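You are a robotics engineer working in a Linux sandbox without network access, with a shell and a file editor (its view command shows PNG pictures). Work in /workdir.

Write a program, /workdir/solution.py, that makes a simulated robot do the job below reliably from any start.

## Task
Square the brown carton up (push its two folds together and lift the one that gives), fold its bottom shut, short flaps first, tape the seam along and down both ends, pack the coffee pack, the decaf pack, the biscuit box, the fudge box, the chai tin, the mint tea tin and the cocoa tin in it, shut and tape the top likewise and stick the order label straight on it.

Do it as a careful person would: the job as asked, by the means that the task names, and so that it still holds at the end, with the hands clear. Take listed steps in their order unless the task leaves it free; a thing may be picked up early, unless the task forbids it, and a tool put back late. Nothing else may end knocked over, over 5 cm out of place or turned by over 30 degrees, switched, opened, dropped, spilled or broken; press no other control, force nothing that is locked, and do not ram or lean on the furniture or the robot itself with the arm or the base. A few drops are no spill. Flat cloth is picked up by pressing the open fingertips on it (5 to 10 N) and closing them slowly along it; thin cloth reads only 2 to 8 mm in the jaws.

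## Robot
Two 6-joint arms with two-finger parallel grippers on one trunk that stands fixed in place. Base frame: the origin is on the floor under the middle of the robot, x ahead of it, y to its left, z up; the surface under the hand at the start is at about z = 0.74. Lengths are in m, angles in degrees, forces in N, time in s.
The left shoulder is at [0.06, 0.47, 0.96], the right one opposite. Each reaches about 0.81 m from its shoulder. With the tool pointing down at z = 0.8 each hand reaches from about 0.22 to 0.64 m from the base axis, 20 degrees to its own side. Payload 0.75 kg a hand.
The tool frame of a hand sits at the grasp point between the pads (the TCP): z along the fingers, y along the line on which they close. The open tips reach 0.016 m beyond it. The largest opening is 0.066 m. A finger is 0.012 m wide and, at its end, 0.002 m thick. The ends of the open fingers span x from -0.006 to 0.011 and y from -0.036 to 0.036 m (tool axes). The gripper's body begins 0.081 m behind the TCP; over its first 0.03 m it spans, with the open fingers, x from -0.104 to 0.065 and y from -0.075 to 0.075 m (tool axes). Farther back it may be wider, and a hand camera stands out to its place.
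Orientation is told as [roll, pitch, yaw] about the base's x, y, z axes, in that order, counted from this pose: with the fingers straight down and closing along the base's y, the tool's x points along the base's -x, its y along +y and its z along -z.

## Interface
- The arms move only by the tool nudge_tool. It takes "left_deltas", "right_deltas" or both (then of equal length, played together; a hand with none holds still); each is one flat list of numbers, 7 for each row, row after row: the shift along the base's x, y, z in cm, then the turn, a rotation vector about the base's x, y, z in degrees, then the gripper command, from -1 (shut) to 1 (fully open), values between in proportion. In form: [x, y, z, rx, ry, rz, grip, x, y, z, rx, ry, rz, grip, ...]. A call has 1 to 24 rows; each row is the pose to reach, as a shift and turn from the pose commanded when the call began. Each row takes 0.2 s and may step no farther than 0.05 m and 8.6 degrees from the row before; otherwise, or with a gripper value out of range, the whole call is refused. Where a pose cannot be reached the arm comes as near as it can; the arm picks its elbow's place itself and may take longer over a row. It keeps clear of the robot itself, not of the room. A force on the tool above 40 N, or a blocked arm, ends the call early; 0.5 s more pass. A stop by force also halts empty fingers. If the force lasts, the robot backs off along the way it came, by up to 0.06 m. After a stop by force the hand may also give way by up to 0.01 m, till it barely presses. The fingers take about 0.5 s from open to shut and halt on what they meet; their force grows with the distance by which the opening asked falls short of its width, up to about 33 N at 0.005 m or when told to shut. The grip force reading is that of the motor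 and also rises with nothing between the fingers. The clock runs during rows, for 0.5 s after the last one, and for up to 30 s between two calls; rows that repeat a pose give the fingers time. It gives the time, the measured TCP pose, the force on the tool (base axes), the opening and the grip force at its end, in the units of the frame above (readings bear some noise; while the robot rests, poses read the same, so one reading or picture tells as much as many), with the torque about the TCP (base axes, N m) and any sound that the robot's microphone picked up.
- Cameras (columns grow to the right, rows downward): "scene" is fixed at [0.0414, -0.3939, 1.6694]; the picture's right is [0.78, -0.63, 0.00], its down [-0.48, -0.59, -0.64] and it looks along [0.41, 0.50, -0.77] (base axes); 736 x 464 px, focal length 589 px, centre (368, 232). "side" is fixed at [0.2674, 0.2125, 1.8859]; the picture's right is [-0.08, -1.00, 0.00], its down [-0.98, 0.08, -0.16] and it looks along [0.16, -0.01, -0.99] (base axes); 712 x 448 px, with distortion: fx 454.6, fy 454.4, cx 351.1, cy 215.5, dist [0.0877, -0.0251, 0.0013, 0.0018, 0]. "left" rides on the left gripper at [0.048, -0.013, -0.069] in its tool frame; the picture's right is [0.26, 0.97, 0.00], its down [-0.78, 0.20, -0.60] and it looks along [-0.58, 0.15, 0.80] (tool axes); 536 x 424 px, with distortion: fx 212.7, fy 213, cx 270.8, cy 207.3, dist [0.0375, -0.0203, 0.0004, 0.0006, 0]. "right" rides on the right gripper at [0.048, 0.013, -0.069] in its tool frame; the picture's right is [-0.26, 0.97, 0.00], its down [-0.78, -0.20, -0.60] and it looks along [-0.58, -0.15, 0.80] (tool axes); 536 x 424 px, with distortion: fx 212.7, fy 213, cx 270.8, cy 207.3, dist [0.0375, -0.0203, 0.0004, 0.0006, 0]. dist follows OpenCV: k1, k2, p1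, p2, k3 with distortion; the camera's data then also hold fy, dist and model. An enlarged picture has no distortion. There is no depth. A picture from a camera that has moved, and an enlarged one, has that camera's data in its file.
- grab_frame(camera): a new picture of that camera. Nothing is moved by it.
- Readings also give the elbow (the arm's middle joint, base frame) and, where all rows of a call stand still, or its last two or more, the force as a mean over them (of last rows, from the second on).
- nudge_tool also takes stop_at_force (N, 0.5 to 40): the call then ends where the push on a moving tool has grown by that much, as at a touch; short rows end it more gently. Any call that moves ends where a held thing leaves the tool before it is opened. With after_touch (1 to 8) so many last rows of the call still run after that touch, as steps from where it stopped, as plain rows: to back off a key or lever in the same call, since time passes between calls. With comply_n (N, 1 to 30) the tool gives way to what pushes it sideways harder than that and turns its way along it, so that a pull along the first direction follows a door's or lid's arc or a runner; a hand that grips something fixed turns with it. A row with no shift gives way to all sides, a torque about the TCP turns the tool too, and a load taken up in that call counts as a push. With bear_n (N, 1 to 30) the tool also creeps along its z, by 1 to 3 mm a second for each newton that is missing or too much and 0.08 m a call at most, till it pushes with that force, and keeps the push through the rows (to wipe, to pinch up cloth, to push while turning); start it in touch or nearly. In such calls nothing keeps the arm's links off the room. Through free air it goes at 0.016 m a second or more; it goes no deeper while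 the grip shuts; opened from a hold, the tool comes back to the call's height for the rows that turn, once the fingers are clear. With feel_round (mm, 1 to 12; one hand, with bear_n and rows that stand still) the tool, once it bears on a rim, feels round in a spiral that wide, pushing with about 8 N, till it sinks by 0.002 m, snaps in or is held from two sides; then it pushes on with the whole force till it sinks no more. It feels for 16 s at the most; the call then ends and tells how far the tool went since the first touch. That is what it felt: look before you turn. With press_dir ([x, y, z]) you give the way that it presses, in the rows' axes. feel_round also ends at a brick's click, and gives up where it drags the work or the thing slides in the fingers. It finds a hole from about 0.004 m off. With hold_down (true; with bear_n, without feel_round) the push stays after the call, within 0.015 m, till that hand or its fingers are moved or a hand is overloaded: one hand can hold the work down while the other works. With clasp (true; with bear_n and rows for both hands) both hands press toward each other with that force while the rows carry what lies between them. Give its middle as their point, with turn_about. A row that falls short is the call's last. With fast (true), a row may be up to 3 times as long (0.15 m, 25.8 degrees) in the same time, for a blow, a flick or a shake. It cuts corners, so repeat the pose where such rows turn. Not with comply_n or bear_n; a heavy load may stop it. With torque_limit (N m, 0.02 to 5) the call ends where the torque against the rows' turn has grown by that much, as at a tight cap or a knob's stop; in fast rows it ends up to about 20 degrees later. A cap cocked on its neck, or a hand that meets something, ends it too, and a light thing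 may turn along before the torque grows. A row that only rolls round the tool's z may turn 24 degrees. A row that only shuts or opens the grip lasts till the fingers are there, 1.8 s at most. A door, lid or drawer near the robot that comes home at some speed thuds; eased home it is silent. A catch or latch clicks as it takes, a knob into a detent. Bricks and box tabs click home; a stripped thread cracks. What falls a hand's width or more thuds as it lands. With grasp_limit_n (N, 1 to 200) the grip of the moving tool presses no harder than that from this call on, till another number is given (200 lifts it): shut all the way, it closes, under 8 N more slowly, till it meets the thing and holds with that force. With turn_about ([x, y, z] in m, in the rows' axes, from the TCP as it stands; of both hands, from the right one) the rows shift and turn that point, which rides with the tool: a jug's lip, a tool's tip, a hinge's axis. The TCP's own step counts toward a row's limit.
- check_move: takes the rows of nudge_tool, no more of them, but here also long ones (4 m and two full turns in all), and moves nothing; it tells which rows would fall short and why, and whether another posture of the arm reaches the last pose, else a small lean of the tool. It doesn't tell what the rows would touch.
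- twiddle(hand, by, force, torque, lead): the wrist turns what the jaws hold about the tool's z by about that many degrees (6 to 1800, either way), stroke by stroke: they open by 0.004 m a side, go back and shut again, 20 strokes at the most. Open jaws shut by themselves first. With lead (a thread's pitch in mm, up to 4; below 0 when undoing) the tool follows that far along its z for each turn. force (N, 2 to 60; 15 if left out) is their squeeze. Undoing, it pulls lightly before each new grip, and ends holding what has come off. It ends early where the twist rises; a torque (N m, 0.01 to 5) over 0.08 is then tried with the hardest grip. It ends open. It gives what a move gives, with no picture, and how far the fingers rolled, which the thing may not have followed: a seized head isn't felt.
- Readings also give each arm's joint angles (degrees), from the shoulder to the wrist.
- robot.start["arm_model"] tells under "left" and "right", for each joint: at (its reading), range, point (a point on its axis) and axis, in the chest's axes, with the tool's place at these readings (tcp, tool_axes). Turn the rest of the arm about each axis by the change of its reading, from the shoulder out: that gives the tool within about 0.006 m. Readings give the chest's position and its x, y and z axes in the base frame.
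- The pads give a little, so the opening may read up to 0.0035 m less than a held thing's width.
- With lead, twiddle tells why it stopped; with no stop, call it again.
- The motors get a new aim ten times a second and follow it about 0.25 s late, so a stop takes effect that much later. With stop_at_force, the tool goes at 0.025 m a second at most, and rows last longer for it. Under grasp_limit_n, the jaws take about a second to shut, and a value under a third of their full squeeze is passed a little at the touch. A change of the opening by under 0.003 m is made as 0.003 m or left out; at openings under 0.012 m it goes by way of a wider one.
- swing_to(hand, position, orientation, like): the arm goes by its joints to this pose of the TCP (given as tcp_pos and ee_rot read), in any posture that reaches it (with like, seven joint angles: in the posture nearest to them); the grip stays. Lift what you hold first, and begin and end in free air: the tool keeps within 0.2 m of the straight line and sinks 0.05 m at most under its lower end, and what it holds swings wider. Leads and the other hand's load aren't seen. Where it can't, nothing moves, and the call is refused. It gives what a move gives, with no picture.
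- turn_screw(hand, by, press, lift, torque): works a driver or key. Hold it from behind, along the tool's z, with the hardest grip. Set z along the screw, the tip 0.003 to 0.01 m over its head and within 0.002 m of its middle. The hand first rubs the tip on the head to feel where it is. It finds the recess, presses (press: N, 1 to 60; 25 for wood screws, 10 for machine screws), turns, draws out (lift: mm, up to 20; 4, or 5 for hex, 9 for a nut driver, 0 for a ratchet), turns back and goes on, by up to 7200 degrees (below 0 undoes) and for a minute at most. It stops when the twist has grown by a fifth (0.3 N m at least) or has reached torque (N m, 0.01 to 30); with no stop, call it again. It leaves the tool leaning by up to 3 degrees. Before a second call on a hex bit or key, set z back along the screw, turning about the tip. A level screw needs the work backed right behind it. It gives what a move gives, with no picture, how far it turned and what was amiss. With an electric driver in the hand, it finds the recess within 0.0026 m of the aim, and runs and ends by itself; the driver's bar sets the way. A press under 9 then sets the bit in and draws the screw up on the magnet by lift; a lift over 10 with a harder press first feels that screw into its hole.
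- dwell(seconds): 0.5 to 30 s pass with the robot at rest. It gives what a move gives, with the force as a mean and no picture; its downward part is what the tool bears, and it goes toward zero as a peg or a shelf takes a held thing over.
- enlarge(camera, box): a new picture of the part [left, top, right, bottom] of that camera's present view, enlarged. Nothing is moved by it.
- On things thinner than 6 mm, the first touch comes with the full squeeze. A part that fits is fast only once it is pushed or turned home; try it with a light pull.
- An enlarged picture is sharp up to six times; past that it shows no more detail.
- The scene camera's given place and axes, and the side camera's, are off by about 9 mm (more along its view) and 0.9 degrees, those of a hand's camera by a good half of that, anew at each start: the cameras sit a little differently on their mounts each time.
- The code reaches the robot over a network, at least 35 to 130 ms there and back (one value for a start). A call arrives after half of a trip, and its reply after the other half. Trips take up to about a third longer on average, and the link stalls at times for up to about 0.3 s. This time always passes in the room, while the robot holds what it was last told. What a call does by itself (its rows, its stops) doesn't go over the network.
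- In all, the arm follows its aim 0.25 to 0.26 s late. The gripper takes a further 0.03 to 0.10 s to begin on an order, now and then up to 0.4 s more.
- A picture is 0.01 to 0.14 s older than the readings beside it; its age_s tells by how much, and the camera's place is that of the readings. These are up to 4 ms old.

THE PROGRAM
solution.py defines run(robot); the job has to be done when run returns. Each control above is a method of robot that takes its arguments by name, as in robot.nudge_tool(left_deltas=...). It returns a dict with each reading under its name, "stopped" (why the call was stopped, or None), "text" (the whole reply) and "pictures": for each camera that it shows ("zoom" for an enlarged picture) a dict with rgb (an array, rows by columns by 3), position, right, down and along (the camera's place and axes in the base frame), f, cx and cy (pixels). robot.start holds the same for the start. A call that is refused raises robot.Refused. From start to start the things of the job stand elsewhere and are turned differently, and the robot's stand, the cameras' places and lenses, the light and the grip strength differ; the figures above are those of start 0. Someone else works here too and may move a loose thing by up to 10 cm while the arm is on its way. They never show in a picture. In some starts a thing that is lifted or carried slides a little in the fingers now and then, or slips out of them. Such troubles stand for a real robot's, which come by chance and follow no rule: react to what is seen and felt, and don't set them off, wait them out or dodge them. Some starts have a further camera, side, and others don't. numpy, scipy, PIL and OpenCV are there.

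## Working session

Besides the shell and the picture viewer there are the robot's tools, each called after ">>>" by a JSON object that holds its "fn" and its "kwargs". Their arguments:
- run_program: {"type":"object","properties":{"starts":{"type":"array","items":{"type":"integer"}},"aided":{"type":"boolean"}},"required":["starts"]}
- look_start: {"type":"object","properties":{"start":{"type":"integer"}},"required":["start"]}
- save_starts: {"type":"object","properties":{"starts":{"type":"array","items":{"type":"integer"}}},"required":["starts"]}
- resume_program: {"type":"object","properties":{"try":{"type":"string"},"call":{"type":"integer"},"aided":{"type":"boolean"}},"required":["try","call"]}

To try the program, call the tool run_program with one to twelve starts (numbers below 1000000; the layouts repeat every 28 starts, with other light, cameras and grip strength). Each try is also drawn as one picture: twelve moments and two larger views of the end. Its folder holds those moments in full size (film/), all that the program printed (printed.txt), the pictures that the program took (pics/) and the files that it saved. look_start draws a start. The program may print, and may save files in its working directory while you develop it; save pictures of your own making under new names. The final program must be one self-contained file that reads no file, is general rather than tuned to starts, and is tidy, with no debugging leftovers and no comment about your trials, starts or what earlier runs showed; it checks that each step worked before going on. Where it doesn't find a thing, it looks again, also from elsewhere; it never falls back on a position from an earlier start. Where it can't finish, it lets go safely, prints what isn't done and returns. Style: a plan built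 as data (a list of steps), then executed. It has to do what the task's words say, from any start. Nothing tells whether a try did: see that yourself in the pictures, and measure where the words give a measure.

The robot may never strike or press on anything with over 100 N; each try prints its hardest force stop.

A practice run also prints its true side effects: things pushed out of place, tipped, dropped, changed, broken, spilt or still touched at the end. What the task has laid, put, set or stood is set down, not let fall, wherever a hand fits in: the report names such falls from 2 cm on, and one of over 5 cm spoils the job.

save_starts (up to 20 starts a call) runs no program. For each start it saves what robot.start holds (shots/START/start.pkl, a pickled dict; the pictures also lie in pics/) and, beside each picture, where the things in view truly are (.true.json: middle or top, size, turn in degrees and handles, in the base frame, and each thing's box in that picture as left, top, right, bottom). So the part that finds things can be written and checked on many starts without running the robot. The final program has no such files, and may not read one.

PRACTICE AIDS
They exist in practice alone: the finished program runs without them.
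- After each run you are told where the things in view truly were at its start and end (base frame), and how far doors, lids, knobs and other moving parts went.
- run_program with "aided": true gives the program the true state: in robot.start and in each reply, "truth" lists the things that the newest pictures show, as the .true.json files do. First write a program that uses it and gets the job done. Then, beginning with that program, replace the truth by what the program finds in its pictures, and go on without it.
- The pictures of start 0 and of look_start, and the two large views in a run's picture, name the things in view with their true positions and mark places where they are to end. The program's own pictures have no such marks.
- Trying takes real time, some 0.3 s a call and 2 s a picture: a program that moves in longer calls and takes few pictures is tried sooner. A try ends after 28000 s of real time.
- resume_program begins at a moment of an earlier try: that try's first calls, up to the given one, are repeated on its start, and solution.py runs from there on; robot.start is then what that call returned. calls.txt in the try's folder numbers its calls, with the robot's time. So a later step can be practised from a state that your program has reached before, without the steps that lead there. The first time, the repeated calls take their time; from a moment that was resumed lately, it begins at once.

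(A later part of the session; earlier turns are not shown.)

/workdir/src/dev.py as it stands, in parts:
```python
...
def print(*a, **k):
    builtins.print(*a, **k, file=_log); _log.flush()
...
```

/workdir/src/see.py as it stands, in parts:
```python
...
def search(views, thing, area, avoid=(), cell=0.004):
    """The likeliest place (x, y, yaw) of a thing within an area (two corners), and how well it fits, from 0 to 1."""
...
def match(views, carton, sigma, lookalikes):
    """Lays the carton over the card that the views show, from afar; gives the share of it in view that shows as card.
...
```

```bash
cd /workdir; cat src/job.py; cat src/dev.py
```

```text
# ---------------------------------------------------------------- the job: looking

# pairs of places from which the two hands look round: x, y, z and turns about x, y, z from pointing down
SURVEY = [((0.36, 0.39, 0.91, -40, -5, 90), (0.51, -0.01, 0.95, 35, -30, 75)),
          ((0.46, 0.13, 1.11, -50, -30, 90), (0.47, -0.44, 0.92, 35, 5, 90)),
          ((0.40, 0.12, 0.94, 15, -30, 60), (0.30, -0.41, 0.94, 25, -20, 90)),
          ((0.43, 0.22, 0.90, -50, 20, 0), (0.49, -0.41, 0.91, 45, -10, 0)),
          ((0.44, 0.16, 0.90, 0, -10, -90), (0.45, -0.25, 1.00, 45, -25, -90)),
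          ((0.30, 0.24, 0.92, -20, -30, -90), (0.33, -0.36, 1.03, 0, -15, 0)),
          ((0.36, 0.32, 0.90, -40, -20, -15), (0.45, -0.03, 0.92, 40, 5, 30)),
          ((0.36, 0.35, 1.03, 0, -10, 0), (0.35, -0.02, 0.99, 5, -25, 30))]
# the table, the beam that carries the arms, and what stands at the table's back
ROOM = [(Pose((0.5, 0, TABLE - 0.1)), (1.2, 2.4, 0.2)), (Pose((0, 0, 0.7)), (0.3, 1.2, 0.28)), (Pose((0.86, 0.1, 0.87)), (0.2, 0.7, 0.26))]
UNSEEN = (Pose((0.5, 0, TABLE)), (0.6, 1.6, 0.16))  # what may stand on the table before it has been looked over
# places from which a hand looks at the carton (ahead of it, to the hand's side of it, height), each with others in its stead
OVER = ((-0.03, 0.14, 1.26), (-0.04, 0.16, 1.22), (-0.05, 0.18, 1.2), (-0.1, 0.24, 1.2))
BESIDE = ((-0.04, 0.3, 1.14), (-0.04, 0.3, 1.08), (-0.06, 0.24, 1.16), (-0.1, 0.36, 1.1), (0, 0.36, 1.05))
AHEAD = ((0.12, 0.24, 1.14), (0.12, 0.24, 1.08), (0.1, 0.26, 1.04), (0.06, 0.3, 1.08), (0, 0.36, 1.05))
BEHIND = ((-0.18, 0.17, 1.18), (-0.16, 0.18, 1.14), (-0.14, 0.2, 1.1), (-0.14, 0.3, 1.1))
SPOT = vec(0.39, -0.05)  # where both hands reach all round the carton


class Eyes:
    """Keeps track of where the things are."""

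    def __init__(self, robot):
        self.rig = Rig(robot, self.obstacles)
        self.arms = self.left, self.right = self.rig.arms
        self.carton, self.gun, self.label = Carton(), Gun(), order_label()
        self.goods = {item.name: item for item in goods()}
        self.things = [self.gun, self.label, *self.goods.values()]
        self.gun_home = self.held = self.holding = None
        self.attempt, self.extra, self.veer = 0, 0.0, np.zeros(3)

    def obstacles(self, *but):
        if self.carton.pose is None:
            return ROOM + [UNSEEN]
        return ROOM + [block for thing in [self.carton] + self.things if thing not in but for block in thing.bulk()]

    def lookalikes(self):
        """The outlines of the things on the table that may show in the colour of card."""
        return [thing.pose @ outline for thing, outline in
                [(self.gun, drum(0.062, 0.055, (0.036, 0.0085, 0))), (self.gun, block((0.09, 0.08, 0.055), (0.115, -0.025, 0)))]
                + [(item, block(item.size + 0.008)) for item in self.goods.values()] if thing.pose and thing.on_table]

    def look_round(self):
        views = []
        for pair in SURVEY:
            poses = [Pose(p[:3], rot(X, p[3]) @ rot(Y, p[4]) @ rot(Z, p[5]) @ DOWN) for p in pair]
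            self.rig.travel({arm: [pose, pose] for arm, pose in zip(self.arms, poses)}, grip=1)
            views += [self.rig.look(arm) for arm in self.arms]
        return views

    def survey(self):
        """Looks the table over, finds the things and learns the arms' and cameras' errors from them."""
        views, flat = self.look_round() + (self.look_over() if self.attempt else []), flat_carton()
        for arm in self.arms:
            study_hand(arm, [view for view in views if view.arm is arm])
        calibrate(self.arms, views, self.gun, flat, list(self.goods.values()))
        for arm in self.arms:
            arm.read(self.rig.reply)
            arm.aim = arm.pose
        for thing in [flat] + self.things:
            if thing.pose is None:
                self.pick_out(thing, views, BENCH)
        if flat.pose is None:
            raise Failed("the carton isn't found")
        flat.arrange(vec(*flat.state[:2], wrap(flat.state[2], 180)))
        self.carton.arrange(np.r_[(flat.pose @ (Y * WIDTH / 2))[:2], flat.state[2], FLAT, np.zeros(8)])
        for thing in self.things:
            if thing.pose is None:
                self.find(thing)
        self.gun_home = self.gun.state

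    def are_found(self):
        return self.gun_home is not None

    def pick_out(self, thing, views, area):
        """Searches an area for a thing, on its side too if it has fallen; leaves it where it was thought to be unless it is found."""
        known = thing.state, thing.pose
        others = [other for other in self.things if other is not thing and other.pose and other.on_table]
        avoid = [(other.pose @ other.foot, other.size[1] / 2 + 0.012) for other in others]
        if self.carton.pose and not self.carton.lying and thing in self.things:
            avoid += [(self.carton.pose @ (x * X), 0.1) for x in (-0.04, 0.04)]

        def best_fit():
            place, fit = search(views, thing, area, avoid)
            thing.arrange(place)
            return refine(views, thing) if fit > 0.45 else 0.0, (thing.state, thing.pose)

        fit, found = best_fit()
        if thing.has_fallen and fit < 0.75:
            thing.tip()
            if best_fit()[0] > max(fit + 0.05, 0.55):
                return True
            thing.tip()
        thing.state, thing.pose = found if fit > 0.45 else known
        return fit > 0.45

    def confirm(self, thing, views):
        """Updates a thing's place from fresh pictures; false if they don't show it thereabouts."""
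        known = thing.state
        if thing is self.carton:
            sigma = np.r_[0.02, 0.02, 6, np.zeros(9)]
            stays = match(views, thing, sigma, self.lookalikes()) > 0.8 and np.all(np.abs(thing.state - known) <= sigma * 0.7)
            thing.arrange(known)
            return stays
        if refine(views, thing) > 0.7:
            return True
        thing.arrange(known)
        return self.pick_out(thing, views, around(known, 0.13))

    def seek(self, thing):
        """Looks for a thing where it was, from several sides, and then all over the table; gives whether it is found."""
        if thing.pose:
            target = thing.pose @ (Z * thing.size[2])
            for arm in sorted(self.arms, key=lambda arm: norm(arm.shoulder - target)):
                for swing in (0, 50, -50):
                    toward = rot(Z, swing) @ unit((arm.shoulder - target) * vec(1, 1, 0))
                    pose = self.rig.vantage(arm, target, [target + out * toward + up * Z for out, up in ((0.08, 0.25), (0.18, 0.25), (0.2, 0.35))])
                    if pose:
                        self.rig.travel({arm: [pose, pose]}, grip=1)
                        if self.pick_out(thing, [self.rig.look(arm)], around(thing.state, 0.15)):
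                            return True
        return self.pick_out(thing, self.look_over(), BENCH)

    def find(self, thing):
        if thing is self.carton:
            self.watch()
        elif not self.seek(thing):
            raise Failed("the %s isn't found" % thing.name)

    def look_over(self):
        """Pictures of the whole table from high up."""
        views = []
        for arm in self.arms:
            for x, y in ((0.6, 0.05), (0.3, 0.05), (0.33, 0.5), (0.6, 0.45)):
                target = vec(x, y * arm.side, TABLE)
                pose = self.rig.vantage(arm, target, [vec(0.6 * x + 0.12, (0.5 * y + 0.17) * arm.side, z) for z in (1.16, 1.1, 1.2)])
                if pose:
                    self.rig.travel({arm: [pose, pose]}, grip=1)
                    views.append(self.rig.look(arm))
        return views

    def stand_back(self, *arms, eyes=BESIDE):
        """Takes hands to where they are out of the way and see the carton; gives those that get there."""
        target = self.carton.pose.p + 0.02 * Z
        poses = {arm: self.rig.vantage(arm, target, [vec(target[0] + x, target[1] + y * arm.side, z) for x, y, z in eyes]) for arm in arms}
        paths = {arm: [pose, pose] for arm, pose in poses.items() if pose}
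        if paths:
            self.rig.travel(paths, grip=1)
        return list(paths)

    def watch(self, *arms):
        """Looks at the carton and fits its place and its folds; gives the pictures."""
        carton, arms = self.carton, arms or self.arms
        look = lambda eyes: [self.rig.look(arm) for arm in self.stand_back(*arms, eyes=eyes)]
        known, over = carton.state, look(OVER)
        sigma = np.r_[0.04, 0.04, 12, 30 if carton.lying else 3, np.zeros(4), np.full(4, 0 if carton.lying else 20)]
        for eyes in (BESIDE, AHEAD, BEHIND):
            views = over + look(eyes)
            for turn in (0, 35, -35, 70, -70) if views else ():
                carton.arrange(known + turn * (np.arange(12) == 2))
                if match(views, carton, sigma, self.lookalikes()) > 0.85 and refine(views, carton, sigma / 4) > 0.55:
                    return views
            carton.arrange(known)
        raise Failed("the carton isn't as it should be")

    def stays(self, thing, paths):
        """Takes open hands along {arm: [pose, ...]} as long as a look from each pose shows a thing where it was."""
        first = thing.pose
        for poses in zip(*paths.values()):
            self.rig.travel({arm: [pose] for arm, pose in zip(paths, poses)}, grip=1)
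            self.rig.settle(*paths, within=0.003)
            for _ in range(3):
                last = thing.pose
                if not self.confirm(thing, [self.rig.look(arm) for arm in paths]):
                    self.find(thing)
                    return False
                if last.is_near(thing.pose, 0.004, 3):
                    break
            if not first.is_near(thing.pose, 0.015, 8):
                return False
        return True

    def approach(self, thing, plan):
        """Brings the hands to where they begin on a thing; `plan` gives their paths and whatever else it has chosen, which is handed on."""
        for _ in range(5):
            paths, choice = plan()
            if self.stays(thing, paths):
                return choice
        raise Failed("the %s doesn't stay put" % thing.name)

    def set_down(self, arm, pose, opening, speed=0.05):
        """Lowers what a hand holds onto what is to bear it, and opens the jaws so far."""
        thing, arm.weight = arm.holds, 0.0
        self.rig.push(arm, pose, speed=speed, hold=1)
        thing.on_table = True
        arm.carry()
        self.rig.grip(arm, opening, hold=2)


def best_of(options, what):
    """The choice with the highest score among (score, choice); a score of None rules it out."""
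    options = [option for option in options if option[0] is not None]
    if not options:
        raise Failed("there is no way to " + what)
    return max(options, key=lambda option: option[0])[1]


def ease(arm, poses, room=None, enough=10.0):
    """How much an arm has to spare at the tightest of some poses, up to enough; None if it can't take them all."""
    spare = enough
    for pose in poses:
        spare = min(spare, arm.slack(pose))
        if spare < 1:
            return None
    if np.abs(np.diff([arm.postures(pose)[0][0] for pose in poses], axis=0)).max(initial=0) > 140:
        return None
    if room:
        spare = min(spare, min(room(pose) for pose in poses) / 0.001 + 1)
    return spare if spare >= 1 else None


def less(score, cost):
    return None if score is None else score - cost
# ================================================================ DEV
import time, pickle, builtins, os, glob, traceback
from PIL import Image
np.set_printoptions(precision=4, suppress=True, linewidth=200)
_log = open('log.txt', 'w')
def print(*a, **k):
    builtins.print(*a, **k, file=_log); _log.flush()
def ints(v): return '(' + ','.join(str(int(round(float(x)))) for x in v) + ')'
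class Quit(BaseException): pass
D = dict(truth={}, n=0, job=None, verbose=False)
def now(): return D['job'].rig.reply.get('time', -1)
def st(tag='', who='lr'):
    s = '   %s t=%.1f' % (tag, now())
    for a in D['job'].arms:
        if a.name[0] in who: s += ' | %s p%s e%s r%.1f F%s o%.1f' % (a.name[0], ints(1000*a.pose.p), ints(1000*(a.pose.p - a.aim.p)), a.pose.gap(a.aim)[1], ints(a.force), 1000*a.opening)
    print(s)
class Spy:
    def __init__(self, robot): self.robot, self.start, self.Refused = robot, robot.start, robot.Refused
    def __getattr__(self, k): return getattr(self.robot, k)
    def grab_frame(self, camera):
        r = self.robot.grab_frame(camera=camera); D['truth'] = {t['name']: t for t in r.get('truth') or []}; D.setdefault('all', {}).update(D['truth']); D['shot'] = r
        return r
def snap(cam='scene', name=None, at=None, size=0.45):
    robot = D['job'].rig.robot; r = robot.grab_frame(cam); p = r['pictures'][cam]
    if at is not None:
        v = View(p); c = v.project(at)[0]; h = size / 2 * v.K[0, 0] / norm(v.pose.p - at); H, W = v.rgb.shape[:2]
        p = robot.enlarge(camera=cam, box=[int(b) for b in (max(0, c[0] - h * 1.5), max(0, c[1] - h), min(W, c[0] + h * 1.5), min(H, c[1] + h))])['pictures']['zoom']
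    Image.fromarray(p['rgb']).save('%s.png' % (name or 's%04d' % now()))
def true_box(T=None):
    from scipy.optimize import least_squares
    T={k.replace('brown carton ',''):t for k,t in (T or D['truth']).items() if 'pivot' in t}
    if len(T)<2: return None
    phi=[t['now'] if k!='back wall' else 180-t['now'] for k,t in T.items() if 'wall' in k]
    def model(phi):
        c,s=math.cos(math.radians(phi)),math.sin(math.radians(phi)); u=vec(-c,s,0); n=vec(s,c,0); m={}
        for e,sg in (('bottom',-1),('top',1)):
            m['front %s flap'%e]=(-0.085*u+vec(0,-0.00175,0.051*sg),-sg*X); m['back %s flap'%e]=(0.085*u+vec(0,0.00175,0.051*sg),sg*X)
            m['right %s flap'%e]=(-0.12*X-0.00175*n+0.047*sg*Z,sg*u); m['left %s flap'%e]=(0.12*X+0.00175*n+0.047*sg*Z,-sg*u)
        m['right wall']=(-0.12*X-0.085*u,-Z); m['back wall']=(-0.12*X+0.085*u,-Z); m['left wall']=(0.12*X+0.085*u,-Z)
        return m
    def res(x):
        P=Pose(x[:3],from_turn(x[3:6])); m=model(x[6])
        return np.concatenate([np.r_[P@m[k][0]-t['pivot'],0.05*(P.R@m[k][1]-t['axis'])] for k,t in T.items()]+[[(x[6]-p)*0.01 for p in phi],[(x[6]-90)*1e-5]])
    best=None
    for r in ([70,70,70],[0,0,0],[170,0,0],[0,170,0],[0,0,170],[120,120,0]):
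        b=least_squares(res,np.r_[0.45,0,0.85,r,90]); best=b if best is None or b.cost<best.cost else best
        if best.cost<1e-5: break
    x=best.x
    return Pose(x[:3],from_turn(x[3:6])),x[6],{k.replace(' bottom flap','B').replace(' top flap','T'):round(t['now']) for k,t in T.items() if 'flap' in k}
def box_line(T=None):
    c=D['job'].carton; b=true_box(T); s='est %s y%.0f sh%.0f U%s'%(ints(1000*c.pose.p),c.state[2],c.state[3],ints(c.state[8:]))
    if b:
        B,phi,fl=b; hd=lambda P: math.degrees(math.atan2(P.R[1,0],P.R[0,0]))
        s+=' | err%s %.1f up%s phi%.0f '%(ints(1000*(c.pose.p-B.p)),wrap(hd(c.pose)-hd(B),180),ints(10*B.R[:,2]),phi)+' '.join(sorted('%s%s=%d'%(k[0],k[-1],v) for k,v in fl.items() if abs(v)>2))
    return s
def thing_line(t):
    tr=next((v for k,v in D.get('all',{}).items() if k.endswith(t.name)),None)
    if t.pose is None: return t.name[:4]+' none'
    return '%s%s'%(t.name[:4],ints([*(1000*(t.state[:2]-tr['centre'][:2])),wrap(t.state[2]-tr['yaw'],t.period)])+('T%d'%tr['tilt'] if tr.get('tilt',0)>3 else '') if tr else '?')
def keep(views, tag):
    D['n'] += 1
    job=D['job']
    pickle.dump(dict(views=[dict(jpg=cv2.imencode('.png',v.rgb)[1],pose=(v.pose.p,v.pose.R),K=v.K,dist=v.dist,arm=v.arm.name,grey=v.arm.grey,clear=np.packbits(v.clear),tool=(v.arm.pose.p,v.arm.pose.R)) for v in views],
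        carton=(job.carton.state,job.carton.lying),things={t.name:t.state for t in job.things},truth=D.get('all'),fresh=D['truth']),open('v%04d_%s.pkl'%(now(),tag),'wb'))
def wrapm(cls, name, after=None, before=None):
    if not hasattr(cls,name): return
    f=getattr(cls,name)
    def g(self,*a,**k):
        if before: before(self,*a,**k)
        r=f(self,*a,**k)
        if after: after(self,r,*a,**k)
        return r
    g.__name__=name; setattr(cls,name,g)
_refine,_match=refine,match
def refine(views,thing,*a,**k):
    r=_refine(views,thing,*a,**k); D['q']=r; D['views']=views; return r
def match(views,thing,*a,**k):
    before=thing.state; r=_match(views,thing,*a,**k); D['m']=r; D['views']=views; D['moved']=thing.state-before; return r
_look=Rig.look
def _look2(self,arm):
    v=_look(self,arm); D.setdefault('recent',[]).append(D['truth']); return v
Rig.look=_look2
def merged(n):
    T={}
    for t in D['recent'][-n:]: T.update(t)
    return T
wrapm(Eyes,'watch',lambda j,r,*a:(print('   watch t=%.0f m%.2f q%.2f n%d'%(now(),D['m'],D['q'],len(r)),box_line(merged(len(a) or 2))),keep(r,'watch')))
def _conf(j,r,t,views):
    if t is j.carton:
        if not r or D['verbose']: print('   confirm',r,'m%.2f'%D['m'],ints(D['moved'][:3]*vec(1000,1000,1)),box_line(merged(len(views))))
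    else: print('   confirm',r,'q%.2f'%D['q'],thing_line(t))
    keep(views,'confirm')
wrapm(Eyes,'confirm',_conf)
wrapm(Eyes,'pick_out',lambda j,r,t,v,a:(print('   pick_out',r,'q%.2f'%D.get('q',0),thing_line(t)),len(v)<5 and keep(v,'pick')))
wrapm(Eyes,'survey',lambda j,r:print('   ',*[thing_line(t) for t in j.things],box_line(D['all'])))
def gun_line(job):
    t=D['truth'].get('red tape gun'); h=job.held; h.arrange(h.state); P=h.pose@Pose((0,0,0.029))
    return 'gun %s %s '%(ints(1000*h.state[:3]),np.round(h.state[3:],1))+(t and 'err %s yaw %.1f tilt %.1f'%(ints(1000*job.carton.top.R.T@(P.p-t['centre'])),wrap(math.degrees(math.atan2(P.R[1,0],P.R[0,0]))-t['yaw']),math.degrees(math.acos(P.R[2,2]))-t['tilt']) or '')
wrapm(Taper,'tape',lambda j,r,*a:D.update(taping=0),lambda j,*a:D.update(taping=1))
def _cg(j,r):
    q=_refine(D['views'],j.held,(0.01,0.001,0.005,1.5,8,2)); print('   check t=%.0f q%.2f'%(now(),q),gun_line(j)); keep(D['views'],'gun')
wrapm(Taper,'check_gun',_cg)
def roller_line(j):
    R,T=j.right,j.carton.top; P=T.inv()@R.pose@R.in_hand
    return 'roller %s tilt %.1f skew %.1f pitch %.0f F%s load %.1f o%.1f left %s'%(ints(1000*(P@j.gun.contact)),math.degrees(P.R[2,2]),math.degrees(P.R[0,2]),math.degrees(math.asin(-P.R[2,0])),ints(T.R.T@R.felt()),norm(R.load),1000*R.opening,ints(1000*(j.left.pose.p-j.left.aim.p)))
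_take = Rig.take
def _take2(self, reply):
    extra = [l for l in reply['text'].split('\n') if not l.startswith(('time:', 'left_', 'right_', 'chest')) and 'joints allow' not in l and 'stops so far' not in l and l!='heard: rip']
    if extra: print('  >> t=%.1f' % reply.get('time', -1), ' / '.join(extra)[:170])
    _take(self, reply)
    if D['verbose']>1: st()
    if D.get('taping') and (D['verbose'] or 'snap' in reply['text']): print('     t=%.1f'%now(),roller_line(D['job']),'rip' if 'rip' in reply['text'] else '')
Rig.take = _take2
def flat(v):
    return ('Pose',v.p,v.R) if isinstance(v,Pose) else v
def unflat(v):
    return Pose(v[1],v[2]) if isinstance(v,tuple) and len(v)==3 and isinstance(v[0],str) and v[0]=='Pose' else v
def plain(o): return {k:flat(v) for k,v in vars(o).items() if isinstance(v,(Pose,np.ndarray,int,float,bool,str,type(None),np.floating,np.bool_))}
def save(job,where):
    d=dict(where=where,job=plain(job),arms=[plain(a) for a in job.arms],things=[plain(t) for t in job.things],carton=plain(job.carton),truth=D.get('all'),held=job.held.state if job.right.holds is job.gun else None,holds=[a.holds and a.holds.name for a in job.arms])
    pickle.dump(d,open('/workdir/states/%s_%07.1f.pkl'%(os.getpid(),now()),'wb'))
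def restore(job):
    t=job.rig.robot.start['time']; best=None
    if t<1: return (0,0)
    for f in sorted(glob.glob('/workdir/states/*.pkl'),key=os.path.getmtime):
        dt=t-float(f.split('_')[-1][:-4])
        if -25<dt<25:
            d=pickle.load(open(f,'rb')); e=sum(np.abs(s['joints']-a.joints).sum() for s,a in zip(d['arms'],job.arms))+0.02*abs(dt)
            if best is None or e<=best[0]+0.01: best=(e,d)
    print('resume',best and (round(best[0],2),best[1]['where']))
    d=best[1]; D['all']=d['truth'] or {}
    for o,s in zip([job,job.carton,*job.arms,*job.things],[d['job'],d['carton'],*d['arms'],*d['things']]): vars(o).update({k:unflat(v) for k,v in s.items() if o not in job.things or k in ('state','pose','on_table')})
    job.carton.arrange(job.carton.state)
    for a in job.arms: a.read(job.rig.reply)
    for a,n in zip(job.arms,d.get('holds',[None,None])): a.carry(n and next(t for t in job.things if t.name==n),a.in_hand)
    if job.gun_home is None: job.gun_home=job.gun.state
    if d.get('held') is not None: job.held=HeldGun(job.gun,job.right); job.held.arrange(d['held'])
    return d['where']
def good_line(job,t):
    tr=D['truth'].get(t.name); T=job.carton.top; b=true_box(); T=T.shifted(b[0].p-job.carton.pose.p) if b else T
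    return tr and 'at%s yaw %d tilt %d'%(ints(1000*(T.inv()@vec(*tr['centre']))),wrap(tr['yaw']-job.carton.state[2],t.period),tr['tilt'])
_search=search
def search(*a):
    D['search']=r=_search(*a); D['views']=a[0]; return r
wrapm(Packer,'sees_inside',lambda j,r,t:(print('   inside',r,'fit %.2f'%D['search'][1],good_line(j,t)),keep(D['views'],'packed')))
wrapm(Packer,'nudge',lambda j,r,t:print('   turned t=%.0f'%now(),ints(t.state*vec(1000,1000,1))),lambda j,t:print('   turn',t.name,ints(t.state*vec(1000,1000,1))))
wrapm(Packer,'lift',lambda j,a,t,c:print('   lifted %s t=%.0f %s g%s z%s o%.1f'%(t.name,now(),a.name,ints(1000*a.in_hand.inv().p),ints(100*a.in_hand.inv().R[:,2]),1000*a.opening)))
wrapm(Packer,'spare_place',lambda j,r,a,b:print('   spare place',a.holds.name,ints(a.holds.state*vec(1000,1000,1))))
wrapm(Eyes,'set_down',lambda j,r,a,*b,**k:st('set down',a.name[0]))
_share=taped_share
def taped_share(views,*a):
    r=_share(views,*a); print('   taped share %.2f'%r); keep(views,'tape'); return r
def label_line(job):
    tr=D['truth'].get('order label'); return tr and 'label at%s yaw %.1f tilt %d'%(ints(1000*(job.carton.top.inv()@vec(*tr['centre']))),wrap(tr['yaw']+90-job.carton.state[2],180),tr['tilt'])
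wrapm(Labeller,'is_labelled',lambda j,r:print('   labelled',r,label_line(j),box_line()))
wrapm(Labeller,'has_label',lambda j,r:print('   has label',r,'q%.2f'%D['q']))
_play=Rig.play
def _play2(self,rows,touching=(),**o):
    n=D.get('trace')
    if not n or not touching or not D.get('trace_on',lambda:True)(): return _play(self,rows,touching,**o)
    for k in range(0,len(next(iter(rows.values()))),n):
        _play(self,{a:r[k:k+n] for a,r in rows.items()},touching,**o); self.robot.grab_frame('scene'); b=true_box()
        s='   t=%.1f'%now()
        for a in touching: s+=' %s tip%s e%s F%s'%(a.name[0],ints(1000*(a.pose@vec(0.0025,0,0.016))),ints(1000*(a.pose.p-a.aim.p)),ints(a.felt()))
        print(s,b and 'box%s x%s phi%.0f %s'%(ints(1000*b[0].p),ints(100*b[0].R[:,0]),b[1],' '.join('%s%s=%d'%(k[0],k[-1],v) for k,v in b[2].items() if abs(v)>2)))
        if D.get('snaps'): snap('scene',None,D['job'].carton.pose.p,0.4)
Rig.play=_play2
def _push_line(self,r,*a,**k):
    if D.get('tips') and D['step']==D['tips']: print('     t=%.1f'%now(),*['%s%s F%s'%(a.name[0],ints(1000*(a.pose@vec(0.0025,-0.033*(a.opening>0.03),0.016))),ints(a.felt())) for a in self.arms],'%.1f'%(1000*norm(self.left.pose@vec(0.0025,0,0.016)-self.right.pose@vec(0.0025,-0.033,0.016))))
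wrapm(Rig,'follow',_push_line)
wrapm(Job,'recover',lambda j,r:(D.update(recovered=True),print('   recovered t=%.0f'%now())))
def run(robot):
    job=D['job']=Job(Spy(robot)); first=restore(job); t0=time.time(); first=globals().get('FIRST') or first
    def failed(e):
        st('FAILED'); snap('scene',None,job.carton.pose.p if job.carton.pose else vec(0.4,0,0.8),0.6); job.carton.pose and print('   ',box_line())
        if 'views' in D: keep(D['views'],'fail')
        D['fails']=D.get('fails',0)+1
        if D['fails']>MOST_FAILS: print('quit:',e); raise Quit()
    def logged(i,j,step,check=False):
        def f(job,*a):
            if D.get('skip',0)>j and not check: return
            D['skip']=0; D['step']=(i,j)
            if STOP and (i,j)>=STOP: save(job,(i,j)); print('STEP %d.%d stop t=%.1f'%(i,j,now())); snap('scene','end',job.carton.pose.p); raise Quit()
            save(job,(i,j))
            if not check: print('STEP %d.%d %s %s t=%.1f'%(i,j,step.__name__,a[0] if a else '',now()))
            try: r=step(job,*a)
            except Failed as e: failed(e); raise
            except Exception: print(traceback.format_exc()); raise
            if check and not r:
                print('STEP %d.%d check false t=%.1f'%(i,j,now()))
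                if not D.get('recovered'): failed('check')
            D['recovered']=False
            return r
        return f
    try:
        D['skip']=first[1]
        if 'experiment' in globals(): return experiment(job)
        for i,(name,steps,check) in enumerate(PLAN):
            own=lambda j,s,c=False:(logged(i,j,getattr(Job,s[0].__name__),c),*s[1:])
            if i>=first[0] and not do_stage(job,name,[own(j,s) for j,s in enumerate(steps)],own(len(steps),check,True)): print('NOT DONE',name); job.let_go(); break
        else:
            print('ALL DONE t=%.0f real %.0f'%(now(),time.time()-t0)); save(job,(len(PLAN),0)); snap('scene','end',job.carton.pose.p)
    except Quit: pass
    except Exception: print(traceback.format_exc())
_play5=Rig.play
def _play6(self,rows,touching=(),**o):
    name=D.get('good'); job=D['job']; a=next(iter(rows))
    if not name or len(rows)>1 or not any(norm((r[0].p-job.carton.pose.p)[:2])<0.12 and r[0].p[2]<0.95 for r in rows[a]): return _play5(self,rows,touching,**o)
    for k in range(0,len(rows[a]),2):
        _play5(self,{a:rows[a][k:k+2]},touching or [a],**o); self.robot.grab_frame(a.name); T=job.carton.top.inv()
        print('   t=%.1f tcp%s e%s o%.0f F%s'%(now(),ints(1000*(T@a.pose.p)),ints(1000*T.R@(a.pose.p-a.aim.p)),1000*a.opening,ints(T.R@a.felt())),good_line(job,job.goods[name]))
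Rig.play=_play6
```

```bash
cd /workdir; grep -n dropped runs/181_start36/log.txt | head -3; awk '{print}' runs/206_start17/calls.txt | sed -n '385,425p' | cut -c1-200; ls runs/206_start17/v06*; grep -h 'set down' runs/20[0-6]_*/log.txt | grep -o 'e([-0-9,]*)' | awk -F, '{print $3}' | tr -d ')' | sort -n | uniq -c | tr '\n' ' '
```

```text
6:   dropped coff(18,-4,-4)
9:pack the coffee pack: dropped
39:   dropped bisc(-9,10,-1)
385 598.9 s nudge_tool
386 599.7 s nudge_tool
387 600.5 s nudge_tool
388 601.3 s nudge_tool
389 602.5 s nudge_tool
390 603.9 s nudge_tool
391 606.5 s nudge_tool
392 611.5 s nudge_tool
393 611.6 s grab_frame
394 613.9 s nudge_tool
395 614.0 s grab_frame
396 614.1 s grab_frame
397 616.6 s nudge_tool
398 616.7 s grab_frame
399 616.8 s grab_frame
400 618.4 s nudge_tool
401 621.6 s nudge_tool
402 622.4 s nudge_tool
403 622.5 s grab_frame
404 623.5 s nudge_tool
405 623.6 s grab_frame
406 625.0 s nudge_tool
407 627.6 s nudge_tool
408 629.4 s nudge_tool
409 632.8 s nudge_tool
410 635.7 s nudge_tool
411 635.8 s grab_frame
412 637.5 s nudge_tool
413 638.2 s nudge_tool
414 639.4 s nudge_tool
415 640.2 s nudge_tool
416 641.0 s nudge_tool
417 641.8 s nudge_tool
418 643.5 s nudge_tool
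419 644.7 s nudge_tool
420 647.3 s nudge_tool
421 652.3 s nudge_tool
422 652.4 s grab_frame
423 654.8 s nudge_tool
424 654.8 s grab_frame
425 654.9 s grab_frame
runs/206_start17/v0611_packed.pkl
runs/206_start17/v0616_watch.pkl
runs/206_start17/v0622_confirm.pkl
runs/206_start17/v0623_confirm.pkl
runs/206_start17/v0635_confirm.pkl
runs/206_start17/v0652_packed.pkl
runs/206_start17/v0657_watch.pkl
runs/206_start17/v0667_confirm.pkl
runs/206_start17/v0668_confirm.pkl
runs/206_start17/v0678_confirm.pkl
runs/206_start17/v0696_packed.pkl
      6 -5      15 -4      23 -3      30 -2      31 -1      15 0       4 1       4 2       2 3       4 4       1 5       1 8       1 9       3 11 
```

```bash
cd /workdir; grep -n "def goods" -A22 src/see.py; grep -n "HAND_HULL" -B1 -A6 src/core.py | head -60; cat /tmp/m.py; cat peek.py | head -30
```

```text
177:def goods():
178-    return [packet("coffee pack", (0.095, 0.048, 0.034), BLACK, 0.006),
179-            packet("decaf pack", (0.095, 0.048, 0.034), Colour(223, 14, (0.42, 1)), 0.0065),
180-            packet("biscuit box", (0.1, 0.045, 0.03), Colour(43, 7, (0.62, 1))),
181-            packet("fudge box", (0.075, 0.045, 0.028), Colour(338, 12, (0.28, 0.8))),
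182-            tin("chai tin", RED),
183-            tin("mint tea tin", Colour(115, 30, (0.22, 1))),
184-            tin("cocoa tin", Colour(22, 7, (0.55, 1)))]
185-
186-
187-def flat_carton():
188-    """The flat carton about its middle: the flaps' edges lie along y, the folds along x."""
189-    edges = [border(vec(0.137 * s, -0.202, 0.0138), vec(0.137 * s, 0.032, 0.0138), Z, s * X) for s in (-1, 1)]
190-    for y, low, high in ((-0.204, 0.006, 0.0138), (0.203, 0.0005, 0.008)):
191-        edges += [[vec(-0.045, y, z), vec(0.045, y, z), face, Y * np.sign(y)] for z, face in ((low, -Z), (high, Z))]
192-        edges += [[vec(0.055 * s, y - 0.001 * np.sign(y), z), vec(0.128 * s, y - 0.001 * np.sign(y), z), face, Y * np.sign(y)]
193-                  for s in (-1, 1) for z, face in ((low, -Z), (high, Z))]
194-    return Thing("flat carton", [(CARD, np.array(edges))], [(CARD, (0.272, 0.407, 0.004), (0, 0, 0.006))])
195-
196-
197-class Gun(Thing):
198-    """The tape gun, about the middle of its outline as it lies on its side: x runs from the handle to the roller."""
199-
120-# the corners of the hand's rail, its two cameras and its motor, in tool axes
121:HAND_HULL = np.array([[x, y, z] for x in (-0.02, 0.02) for y in (-0.075, -0.04, 0.04, 0.075) for z in (-0.081, -0.111)]
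122-                     + [[0.065, y, z] for y in (-0.025, 0.025) for z in (-0.06, -0.095)]
123-                     + [[x, y, z] for x in (-0.104, -0.065) for y in (-0.025, 0.025) for z in (-0.095, -0.145)]
124-                     + [[x, y, z] for x in (-0.035, 0.035) for y in (-0.035, 0.035) for z in (-0.14, -0.19, -0.235)])
125-# balls (x, y, z, radius) that cover one finger, counted from its pad, and the rest of the hand, in tool axes
126-FINGER_BALLS = np.array([[0.0025, 0.001, 0.011, 0.006], [0.002, 0.006, -0.012, 0.010], [0, 0.011, -0.036, 0.014], [0, 0.015, -0.06, 0.019]])
127-HAND_BALLS = np.array([[0, y, -0.098, 0.026] for y in (-0.055, -0.02, 0.02, 0.055)]
--
213-        (q, _), span = self.postures(pose)
214:        q, hull = q - self.offsets, pose @ HAND_HULL
215-        beam = min(np.maximum(hull[:, 0] - BEAM_FRONT, hull[:, 2] - BEAM_TOP).min(),
216-                   np.maximum(np.hypot(*(hull - self.shoulder)[:, :2].T) - SHOULDER_RADIUS, hull[:, 2] - self.shoulder[2] - 0.04).min())
217-        return min((q - JOINT_RANGE[:, 0]).min(), (JOINT_RANGE[:, 1] - q).min(), q[4] - 8,
218-                   (UPPER_ARM + FOREARM - 0.003 - span) / 0.003, beam / 0.003)
219-
220-    def chain(self, q):
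from PIL import Image, ImageDraw
import sys
d=sys.argv[1]; fs=sys.argv[2:]
W=4; ims=[Image.open(f'{d}/{f}.png').convert('RGB').resize((402,318)) for f in fs]
S=Image.new('RGB',(402*W,318*((len(ims)+W-1)//W)))
for i,(im,f) in enumerate(zip(ims,fs)):
    ImageDraw.Draw(im).text((4,4),f,fill=(255,255,0)); S.paste(im,(402*(i%W),318*(i//W)))
S.save('/workdir/v/a.png')
STOP=None; MOST_FAILS=0
def restore(job): return (0,0)
def experiment(job):
    r=job.rig.robot; r.grab_frame('scene'); T=dict(D['truth'])
    for c in ('side','left','right'):
        try: p=r.grab_frame(c); T.update(D['truth']); Image.fromarray(p['pictures'][c]['rgb']).save('p_%s.png'%c)
        except Exception as e: print(e)
    b=true_box(T)
    if b: print('box%s x%s phi%.0f'%(ints(1000*b[0].p),ints(100*b[0].R[:,0]),b[1]),b[2])
    print([(a.name,ints(1000*a.pose.p),ints(100*a.pose.R[:,2]),ints(a.force),a.opening) for a in job.arms])
    for k,t in T.items():
        if any(w in k for w in globals().get('WHAT',())): print(k,t['centre'],t['yaw'],t.get('tilt'))
    snap('scene','p_scene',globals().get('AT') or (b[0].p if b else vec(0.4,0,0.8)),0.5)
```

```bash
cd /workdir; for f in runs/1[89]*/log.txt runs/20*/log.txt; do awk -v f=$f '/STEP .* pack /{step=$0} /lifted/{l=$0} /set down/{s=$0} /inside True/{ split(s,a,"e\\("); split(a[3],b,")"); n=match(s,/ e\([-0-9,]*\)/); e=substr(s,RSTART+3,RLENGTH-4); split(e,c,","); if (c[3]>4 || $NF>8) print f, substr(step,1,32), "|", substr(l,index(l,"t=")), "| e", e, "|", $0}' $f; done | cut -c1-220; echo; cat runs/1[89]*/log.txt runs/20*/log.txt | grep -c 'inside True'
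```

```text
runs/184_start42/log.txt STEP 13.2 pack cocoa tin t=693.2 | t=708 left g(2,0,34) z(0,0,-100) o47.6 | e 4,-2,10 |    inside True fit 0.60 at(-51,0,-78) yaw -7 tilt 0
runs/194_start57/log.txt STEP 9.2 pack decaf pack t=445.3 | t=461 left g(9,0,30) z(-41,0,-91) o47.6 | e 3,0,10 |    inside True fit 0.68 at(43,56,-62) yaw 6 tilt 21
runs/194_start57/log.txt STEP 12.2 pack chai tin t=565.4 | t=579 left g(-7,0,33) z(54,0,-84) o47.2 | e -5,-5,6 |    inside True fit 0.78 at(61,-12,-78) yaw -1 tilt 0
runs/194_start65/log.txt STEP 9.2 pack decaf pack t=443.4 | t=458 left g(9,0,30) z(-41,0,-91) o47.6 | e 1,0,2 |    inside True fit 0.60 at(47,50,-63) yaw 11 tilt 19
runs/201_start105/log.txt STEP 9.2 pack decaf pack t=437.8 | t=472 left g(9,0,30) z(-41,0,-91) o47.8 | e 2,-3,11 |    inside True fit 0.58 at(50,52,-63) yaw 11 tilt 20
runs/201_start48/log.txt STEP 12.2 pack chai tin t=614.3 | t=632 left g(-7,0,33) z(54,0,-84) o47.4 | e 5,-5,11 |    inside True fit 0.75 at(58,-4,-66) yaw 0 tilt 45
runs/201_start64/log.txt STEP 13.2 pack mint tea tin t=63 | t=678 left g(-4,0,34) z(41,0,-91) o47.5 | e 1,-3,9 |    inside True fit 0.60 at(8,-8,-81) yaw 0 tilt 0
runs/206_start17/log.txt STEP 12.2 pack chai tin t=616.6 | t=629 left g(-7,0,33) z(54,0,-84) o47.4 | e 5,-3,11 |    inside True fit 0.48 at(66,18,-72) yaw 1 tilt 90
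runs/206_start24/log.txt STEP 9.2 pack decaf pack t=454.4 | t=468 left g(9,0,30) z(-41,0,-91) o47.8 | e 3,1,-2 |    inside True fit 0.67 at(48,44,-63) yaw 10 tilt 19
runs/206_start24/log.txt STEP 12.2 pack chai tin t=637.9 | t=658 left g(-7,0,33) z(54,0,-84) o47.3 | e -2,-1,5 |    inside True fit 0.79 at(56,-7,-78) yaw -2 tilt 0
runs/206_start26/log.txt STEP 12.2 pack chai tin t=664.8 | t=681 left g(-7,0,33) z(54,0,-84) o47.5 | e 0,-2,8 |    inside True fit 0.75 at(58,-2,-78) yaw -2 tilt 0

179
```

```bash
cd /workdir; cat off.py | head -60; sed -n 150,177p src/see.py
```

```text
import sys,pickle,json,glob,os,types,time
exec(''.join(open(f'/workdir/src/{n}.py').read()+'\n' for n in 'core see calib rig job fold tape pack label plan'.split() if os.path.exists(f'/workdir/src/{n}.py')))
from PIL import Image
np.set_printoptions(precision=4, suppress=True, linewidth=200)
def ints(v): return '(' + ','.join(str(int(round(float(x)))) for x in v) + ')'
start=pickle.load(open('/workdir/shots/0/start.pkl','rb'))
job=Job(types.SimpleNamespace(start=start)); L,R=job.arms; rig=job.rig; carton=job.carton
def load(f):
    d=pickle.load(open(f,'rb')); V=[]
    for s in d['views']:
        v=View.__new__(View); v.rgb=cv2.imdecode(s['jpg'],1); v.pose=Pose(*s['pose']); v.K,v.dist=s['K'],s['dist']; v.size=np.array(v.rgb.shape[1::-1]); v.masks={}
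        v.clear=np.unpackbits(s['clear'])[:v.size.prod()].reshape(v.size[::-1])>0; v.balance(s['grey']); v.arm=L if s['arm']=='left' else R; v.hand=Pose(*s['tool']); V.append(v)
    carton.lying=d['carton'][1]
    if d['carton'][0] is not None: carton.arrange(d['carton'][0])
    for t in job.things:
        if d['things'][t.name] is not None and len(d['things'][t.name])==3: t.arrange(d['things'][t.name])
    return V,d
def draw(v,*things,gain=1.3):
    im=np.clip(v.rgb*float(gain),0,255).astype(np.uint8)
    for t in things:
        for p in t.pieces:
            for _,E in p.parts:
                for a,b,*_ in E:
                    P=p.pose@np.linspace(a,b,6)
                    if ((v.pose.inv()@P)[:,2]>0.01).all(): cv2.polylines(im,[np.int32((v.project(P)-0.5)*16)],False,(0,255,255),1,cv2.LINE_AA,4)
    return im
def sheet(ims,cols=3,scale=1.0):
    ims=list(ims); ims+=[ims[0]*0]*(-len(ims)%cols)
    Image.fromarray(cv2.resize(np.vstack([np.hstack(ims[i:i+cols]) for i in range(0,len(ims),cols)]),None,fx=scale,fy=scale,interpolation=cv2.INTER_AREA)).save('/workdir/v/a.png')
def why(arm,pose):
    (q,_),span=arm.postures(pose); hull=pose@HAND_HULL
    v={'lo%d'%np.argmin(q-JOINT_RANGE[:,0]):(q-JOINT_RANGE[:,0]).min(),'hi%d'%np.argmin(JOINT_RANGE[:,1]-q):(JOINT_RANGE[:,1]-q).min(),'sing':q[4]-8,'span':(UPPER_ARM+FOREARM-0.003-span)/0.003,'beam':np.maximum(hull[:,0]-BEAM_FRONT,hull[:,2]-BEAM_TOP).min()/0.003}
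    k=min(v,key=v.get); return '%s:%d'%(k,v[k])
        self.parts = [(colour, edges[..., [0, 2, 1]] + np.outer([1, 1, 0, 0], [0, -height / 2, width / 2]))]
        self.blocks = [(colour, self.size, self.foot)]

    def bulk(self):
        return [(self.pose @ Pose(self.foot + Z * self.size[2] / 2), self.size)] if self.pose and self.on_table else []

    def gap(self, point):
        """How far from a point its bulk lies, seen from above."""
        return norm(np.maximum(np.abs(self.pose.inv() @ vec(*point[:2], TABLE) - self.foot) - self.size / 2, 0)[:2])

    def shadow(self, view):
        return np.zeros(view.clear.shape, bool)


def place_of(pose):
    return vec(*pose.p[:2], math.degrees(math.atan2(pose.R[1, 0], pose.R[0, 0])))


def packet(name, size, colour, rounded=0.0):
    return Thing(name, [(colour, edges_of(block(size, rounded=rounded)))], [(colour, size, (0, 0, 0))])


def tin(name, colour):
    shape = np.vstack([block((0.0454, 0.0454, 0.001)), block((0.0474, 0.0474, 0.0001), (0, 0, 0.0357))])
    return Thing(name, [(colour, edges_of(shape))], [(colour, (0.048, 0.048, 0.036), (0, 0, 0))], 90)


def goods():
```

```bash
cd /workdir; cat > /tmp/st.py <<'E'
import glob,re,numpy as np,collections
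R=collections.defaultdict(list)
for f in sorted(glob.glob('runs/19[4-9]*/log.txt')+glob.glob('runs/20*/log.txt')):
    name=None
    for l in open(f):
        m=re.match(r'STEP \d+\.2 pack (.*) t=',l)
        if m: name=m[1]
        m=re.search(r'watch t=.*err\((-?\d+),(-?\d+),',l)
        if m: err=(int(m[1]),int(m[2]))
        m=re.search(r'lifted .* t=\d+ (\w+) g\((.*?)\) z\((.*?)\)',l)
        if m: arm=m[1]; z=m[3]
        m=re.search(r'set down .* e\((-?\d+),(-?\d+),(-?\d+)\)',l)
        if m: e=tuple(map(int,m.groups()))
        m=re.search(r'inside True fit [\d.]+ at\((-?\d+),(-?\d+),(-?\d+)\) yaw (-?\d+) tilt (\d+)',l)
        if m and name: R[name].append((*map(int,m.groups()),*e,arm=='left',f,z))
for n,r in R.items():
    A=np.array([x[:9] for x in r],float)
    print(n,len(r),'mean',A.mean(0).round(1),'sd',A.std(0).round(1)[:5])
    print('   y',sorted(int(x[1]) for x in r)); print('   x',sorted(int(x[0]) for x in r)); print('   yaw',sorted(int(x[3]) for x in r))
E
./py /tmp/st.py; grep -n "^LENGTH\|^TABLE\|FLAP\b.*=" src/core.py src/see.py | head
```

```text
coffee pack 19 mean [-48.   53.7 -78.9  -0.3   0.1  -0.5   1.7  -2.3   1. ] sd [2.3 3.2 0.2 0.7 0.2]
   y [48, 50, 50, 50, 51, 52, 52, 53, 53, 53, 54, 54, 54, 55, 57, 57, 59, 59, 59]
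   x [-53, -50, -50, -49, -49, -49, -49, -49, -48, -48, -48, -48, -48, -48, -48, -47, -45, -44, -42]
   yaw [-2, -1, -1, -1, -1, -1, 0, 0, 0, 0, 0, 0, 0, 0, 0, 0, 0, 0, 1]
decaf pack 19 mean [ 50.8  52.9 -75.5   2.4   4.2   0.5   0.4  -0.3   0.9] sd [3.5 3.3 6.6 3.9 8.1]
   y [44, 49, 50, 51, 51, 51, 52, 52, 52, 52, 53, 53, 55, 56, 56, 56, 57, 57, 58]
   x [43, 46, 47, 47, 48, 48, 49, 50, 51, 52, 52, 52, 53, 53, 53, 54, 54, 56, 57]
   yaw [-1, -1, 0, 0, 0, 0, 0, 0, 0, 0, 1, 1, 1, 2, 4, 6, 10, 11, 11]
biscuit box 19 mean [-47.7 -54.2 -81.   -0.1   0.   -1.1   1.7  -3.4   1. ] sd [3.2 3.  0.  0.4 0. ]
   y [-60, -59, -58, -57, -57, -57, -55, -55, -54, -53, -53, -53, -53, -52, -52, -51, -51, -50, -49]
   x [-55, -52, -51, -50, -49, -49, -49, -49, -48, -48, -47, -47, -47, -46, -46, -46, -43, -43, -41]
   yaw [-1, -1, 0, 0, 0, 0, 0, 0, 0, 0, 0, 0, 0, 0, 0, 0, 0, 0, 1]
fudge box 19 mean [ 56.8 -54.8 -82.   -0.3   0.   -0.3  -0.2  -0.5   0.9] sd [3.3 3.  0.  0.9 0. ]
   y [-61, -60, -58, -58, -57, -57, -55, -55, -55, -55, -54, -54, -53, -53, -53, -51, -51, -51, -50]
   x [49, 52, 53, 54, 55, 55, 55, 56, 57, 57, 58, 58, 58, 59, 59, 60, 60, 62, 62]
   yaw [-2, -2, -1, -1, -1, -1, 0, 0, 0, 0, 0, 0, 0, 0, 0, 0, 0, 1, 2]
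chai tin 19 mean [ 61.7  -2.9 -77.1  -0.3   7.1  -0.1  -1.1   2.9   1. ] sd [ 3.5  5.6  2.9  0.7 22. ]
   y [-12, -7, -7, -6, -6, -5, -5, -4, -4, -3, -3, -2, -2, -2, -2, -2, -1, 0, 18]
   x [56, 57, 58, 58, 59, 60, 60, 60, 61, 61, 62, 63, 63, 63, 64, 65, 65, 66, 71]
   yaw [-2, -2, -1, -1, -1, 0, 0, 0, 0, 0, 0, 0, 0, 0, 0, 0, 0, 0, 1]
mint tea tin 19 mean [  4.2  -2.7 -80.9   0.1   0.3   0.2   0.3  -0.5   1. ] sd [3.6 1.9 0.4 0.6 1.1]
   y [-8, -5, -5, -4, -3, -3, -3, -3, -3, -3, -2, -2, -2, -2, -1, -1, -1, 0, 0]
   x [0, 1, 1, 1, 1, 2, 2, 2, 3, 4, 4, 4, 4, 6, 6, 6, 8, 8, 16]
   yaw [-1, -1, 0, 0, 0, 0, 0, 0, 0, 0, 0, 0, 0, 0, 0, 0, 1, 1, 2]
cocoa tin 18 mean [-50.6  -1.9 -78.    0.2   0.   -0.3   1.3  -1.9   1. ] sd [3.4 2.2 0.  0.9 0. ]
   y [-6, -6, -5, -4, -3, -3, -2, -2, -2, -1, -1, -1, 0, 0, 0, 0, 1, 1]
   x [-55, -54, -54, -53, -53, -52, -52, -52, -52, -52, -52, -51, -49, -48, -48, -46, -44, -43]
   yaw [-1, 0, 0, 0, 0, 0, 0, 0, 0, 0, 0, 0, 0, 0, 0, 0, 2, 3]
src/see.py:3:TABLE = 0.74
src/see.py:231:LENGTH, WIDTH, FLAP, BOARD = 0.24, 0.17, 0.086, 0.0035
```

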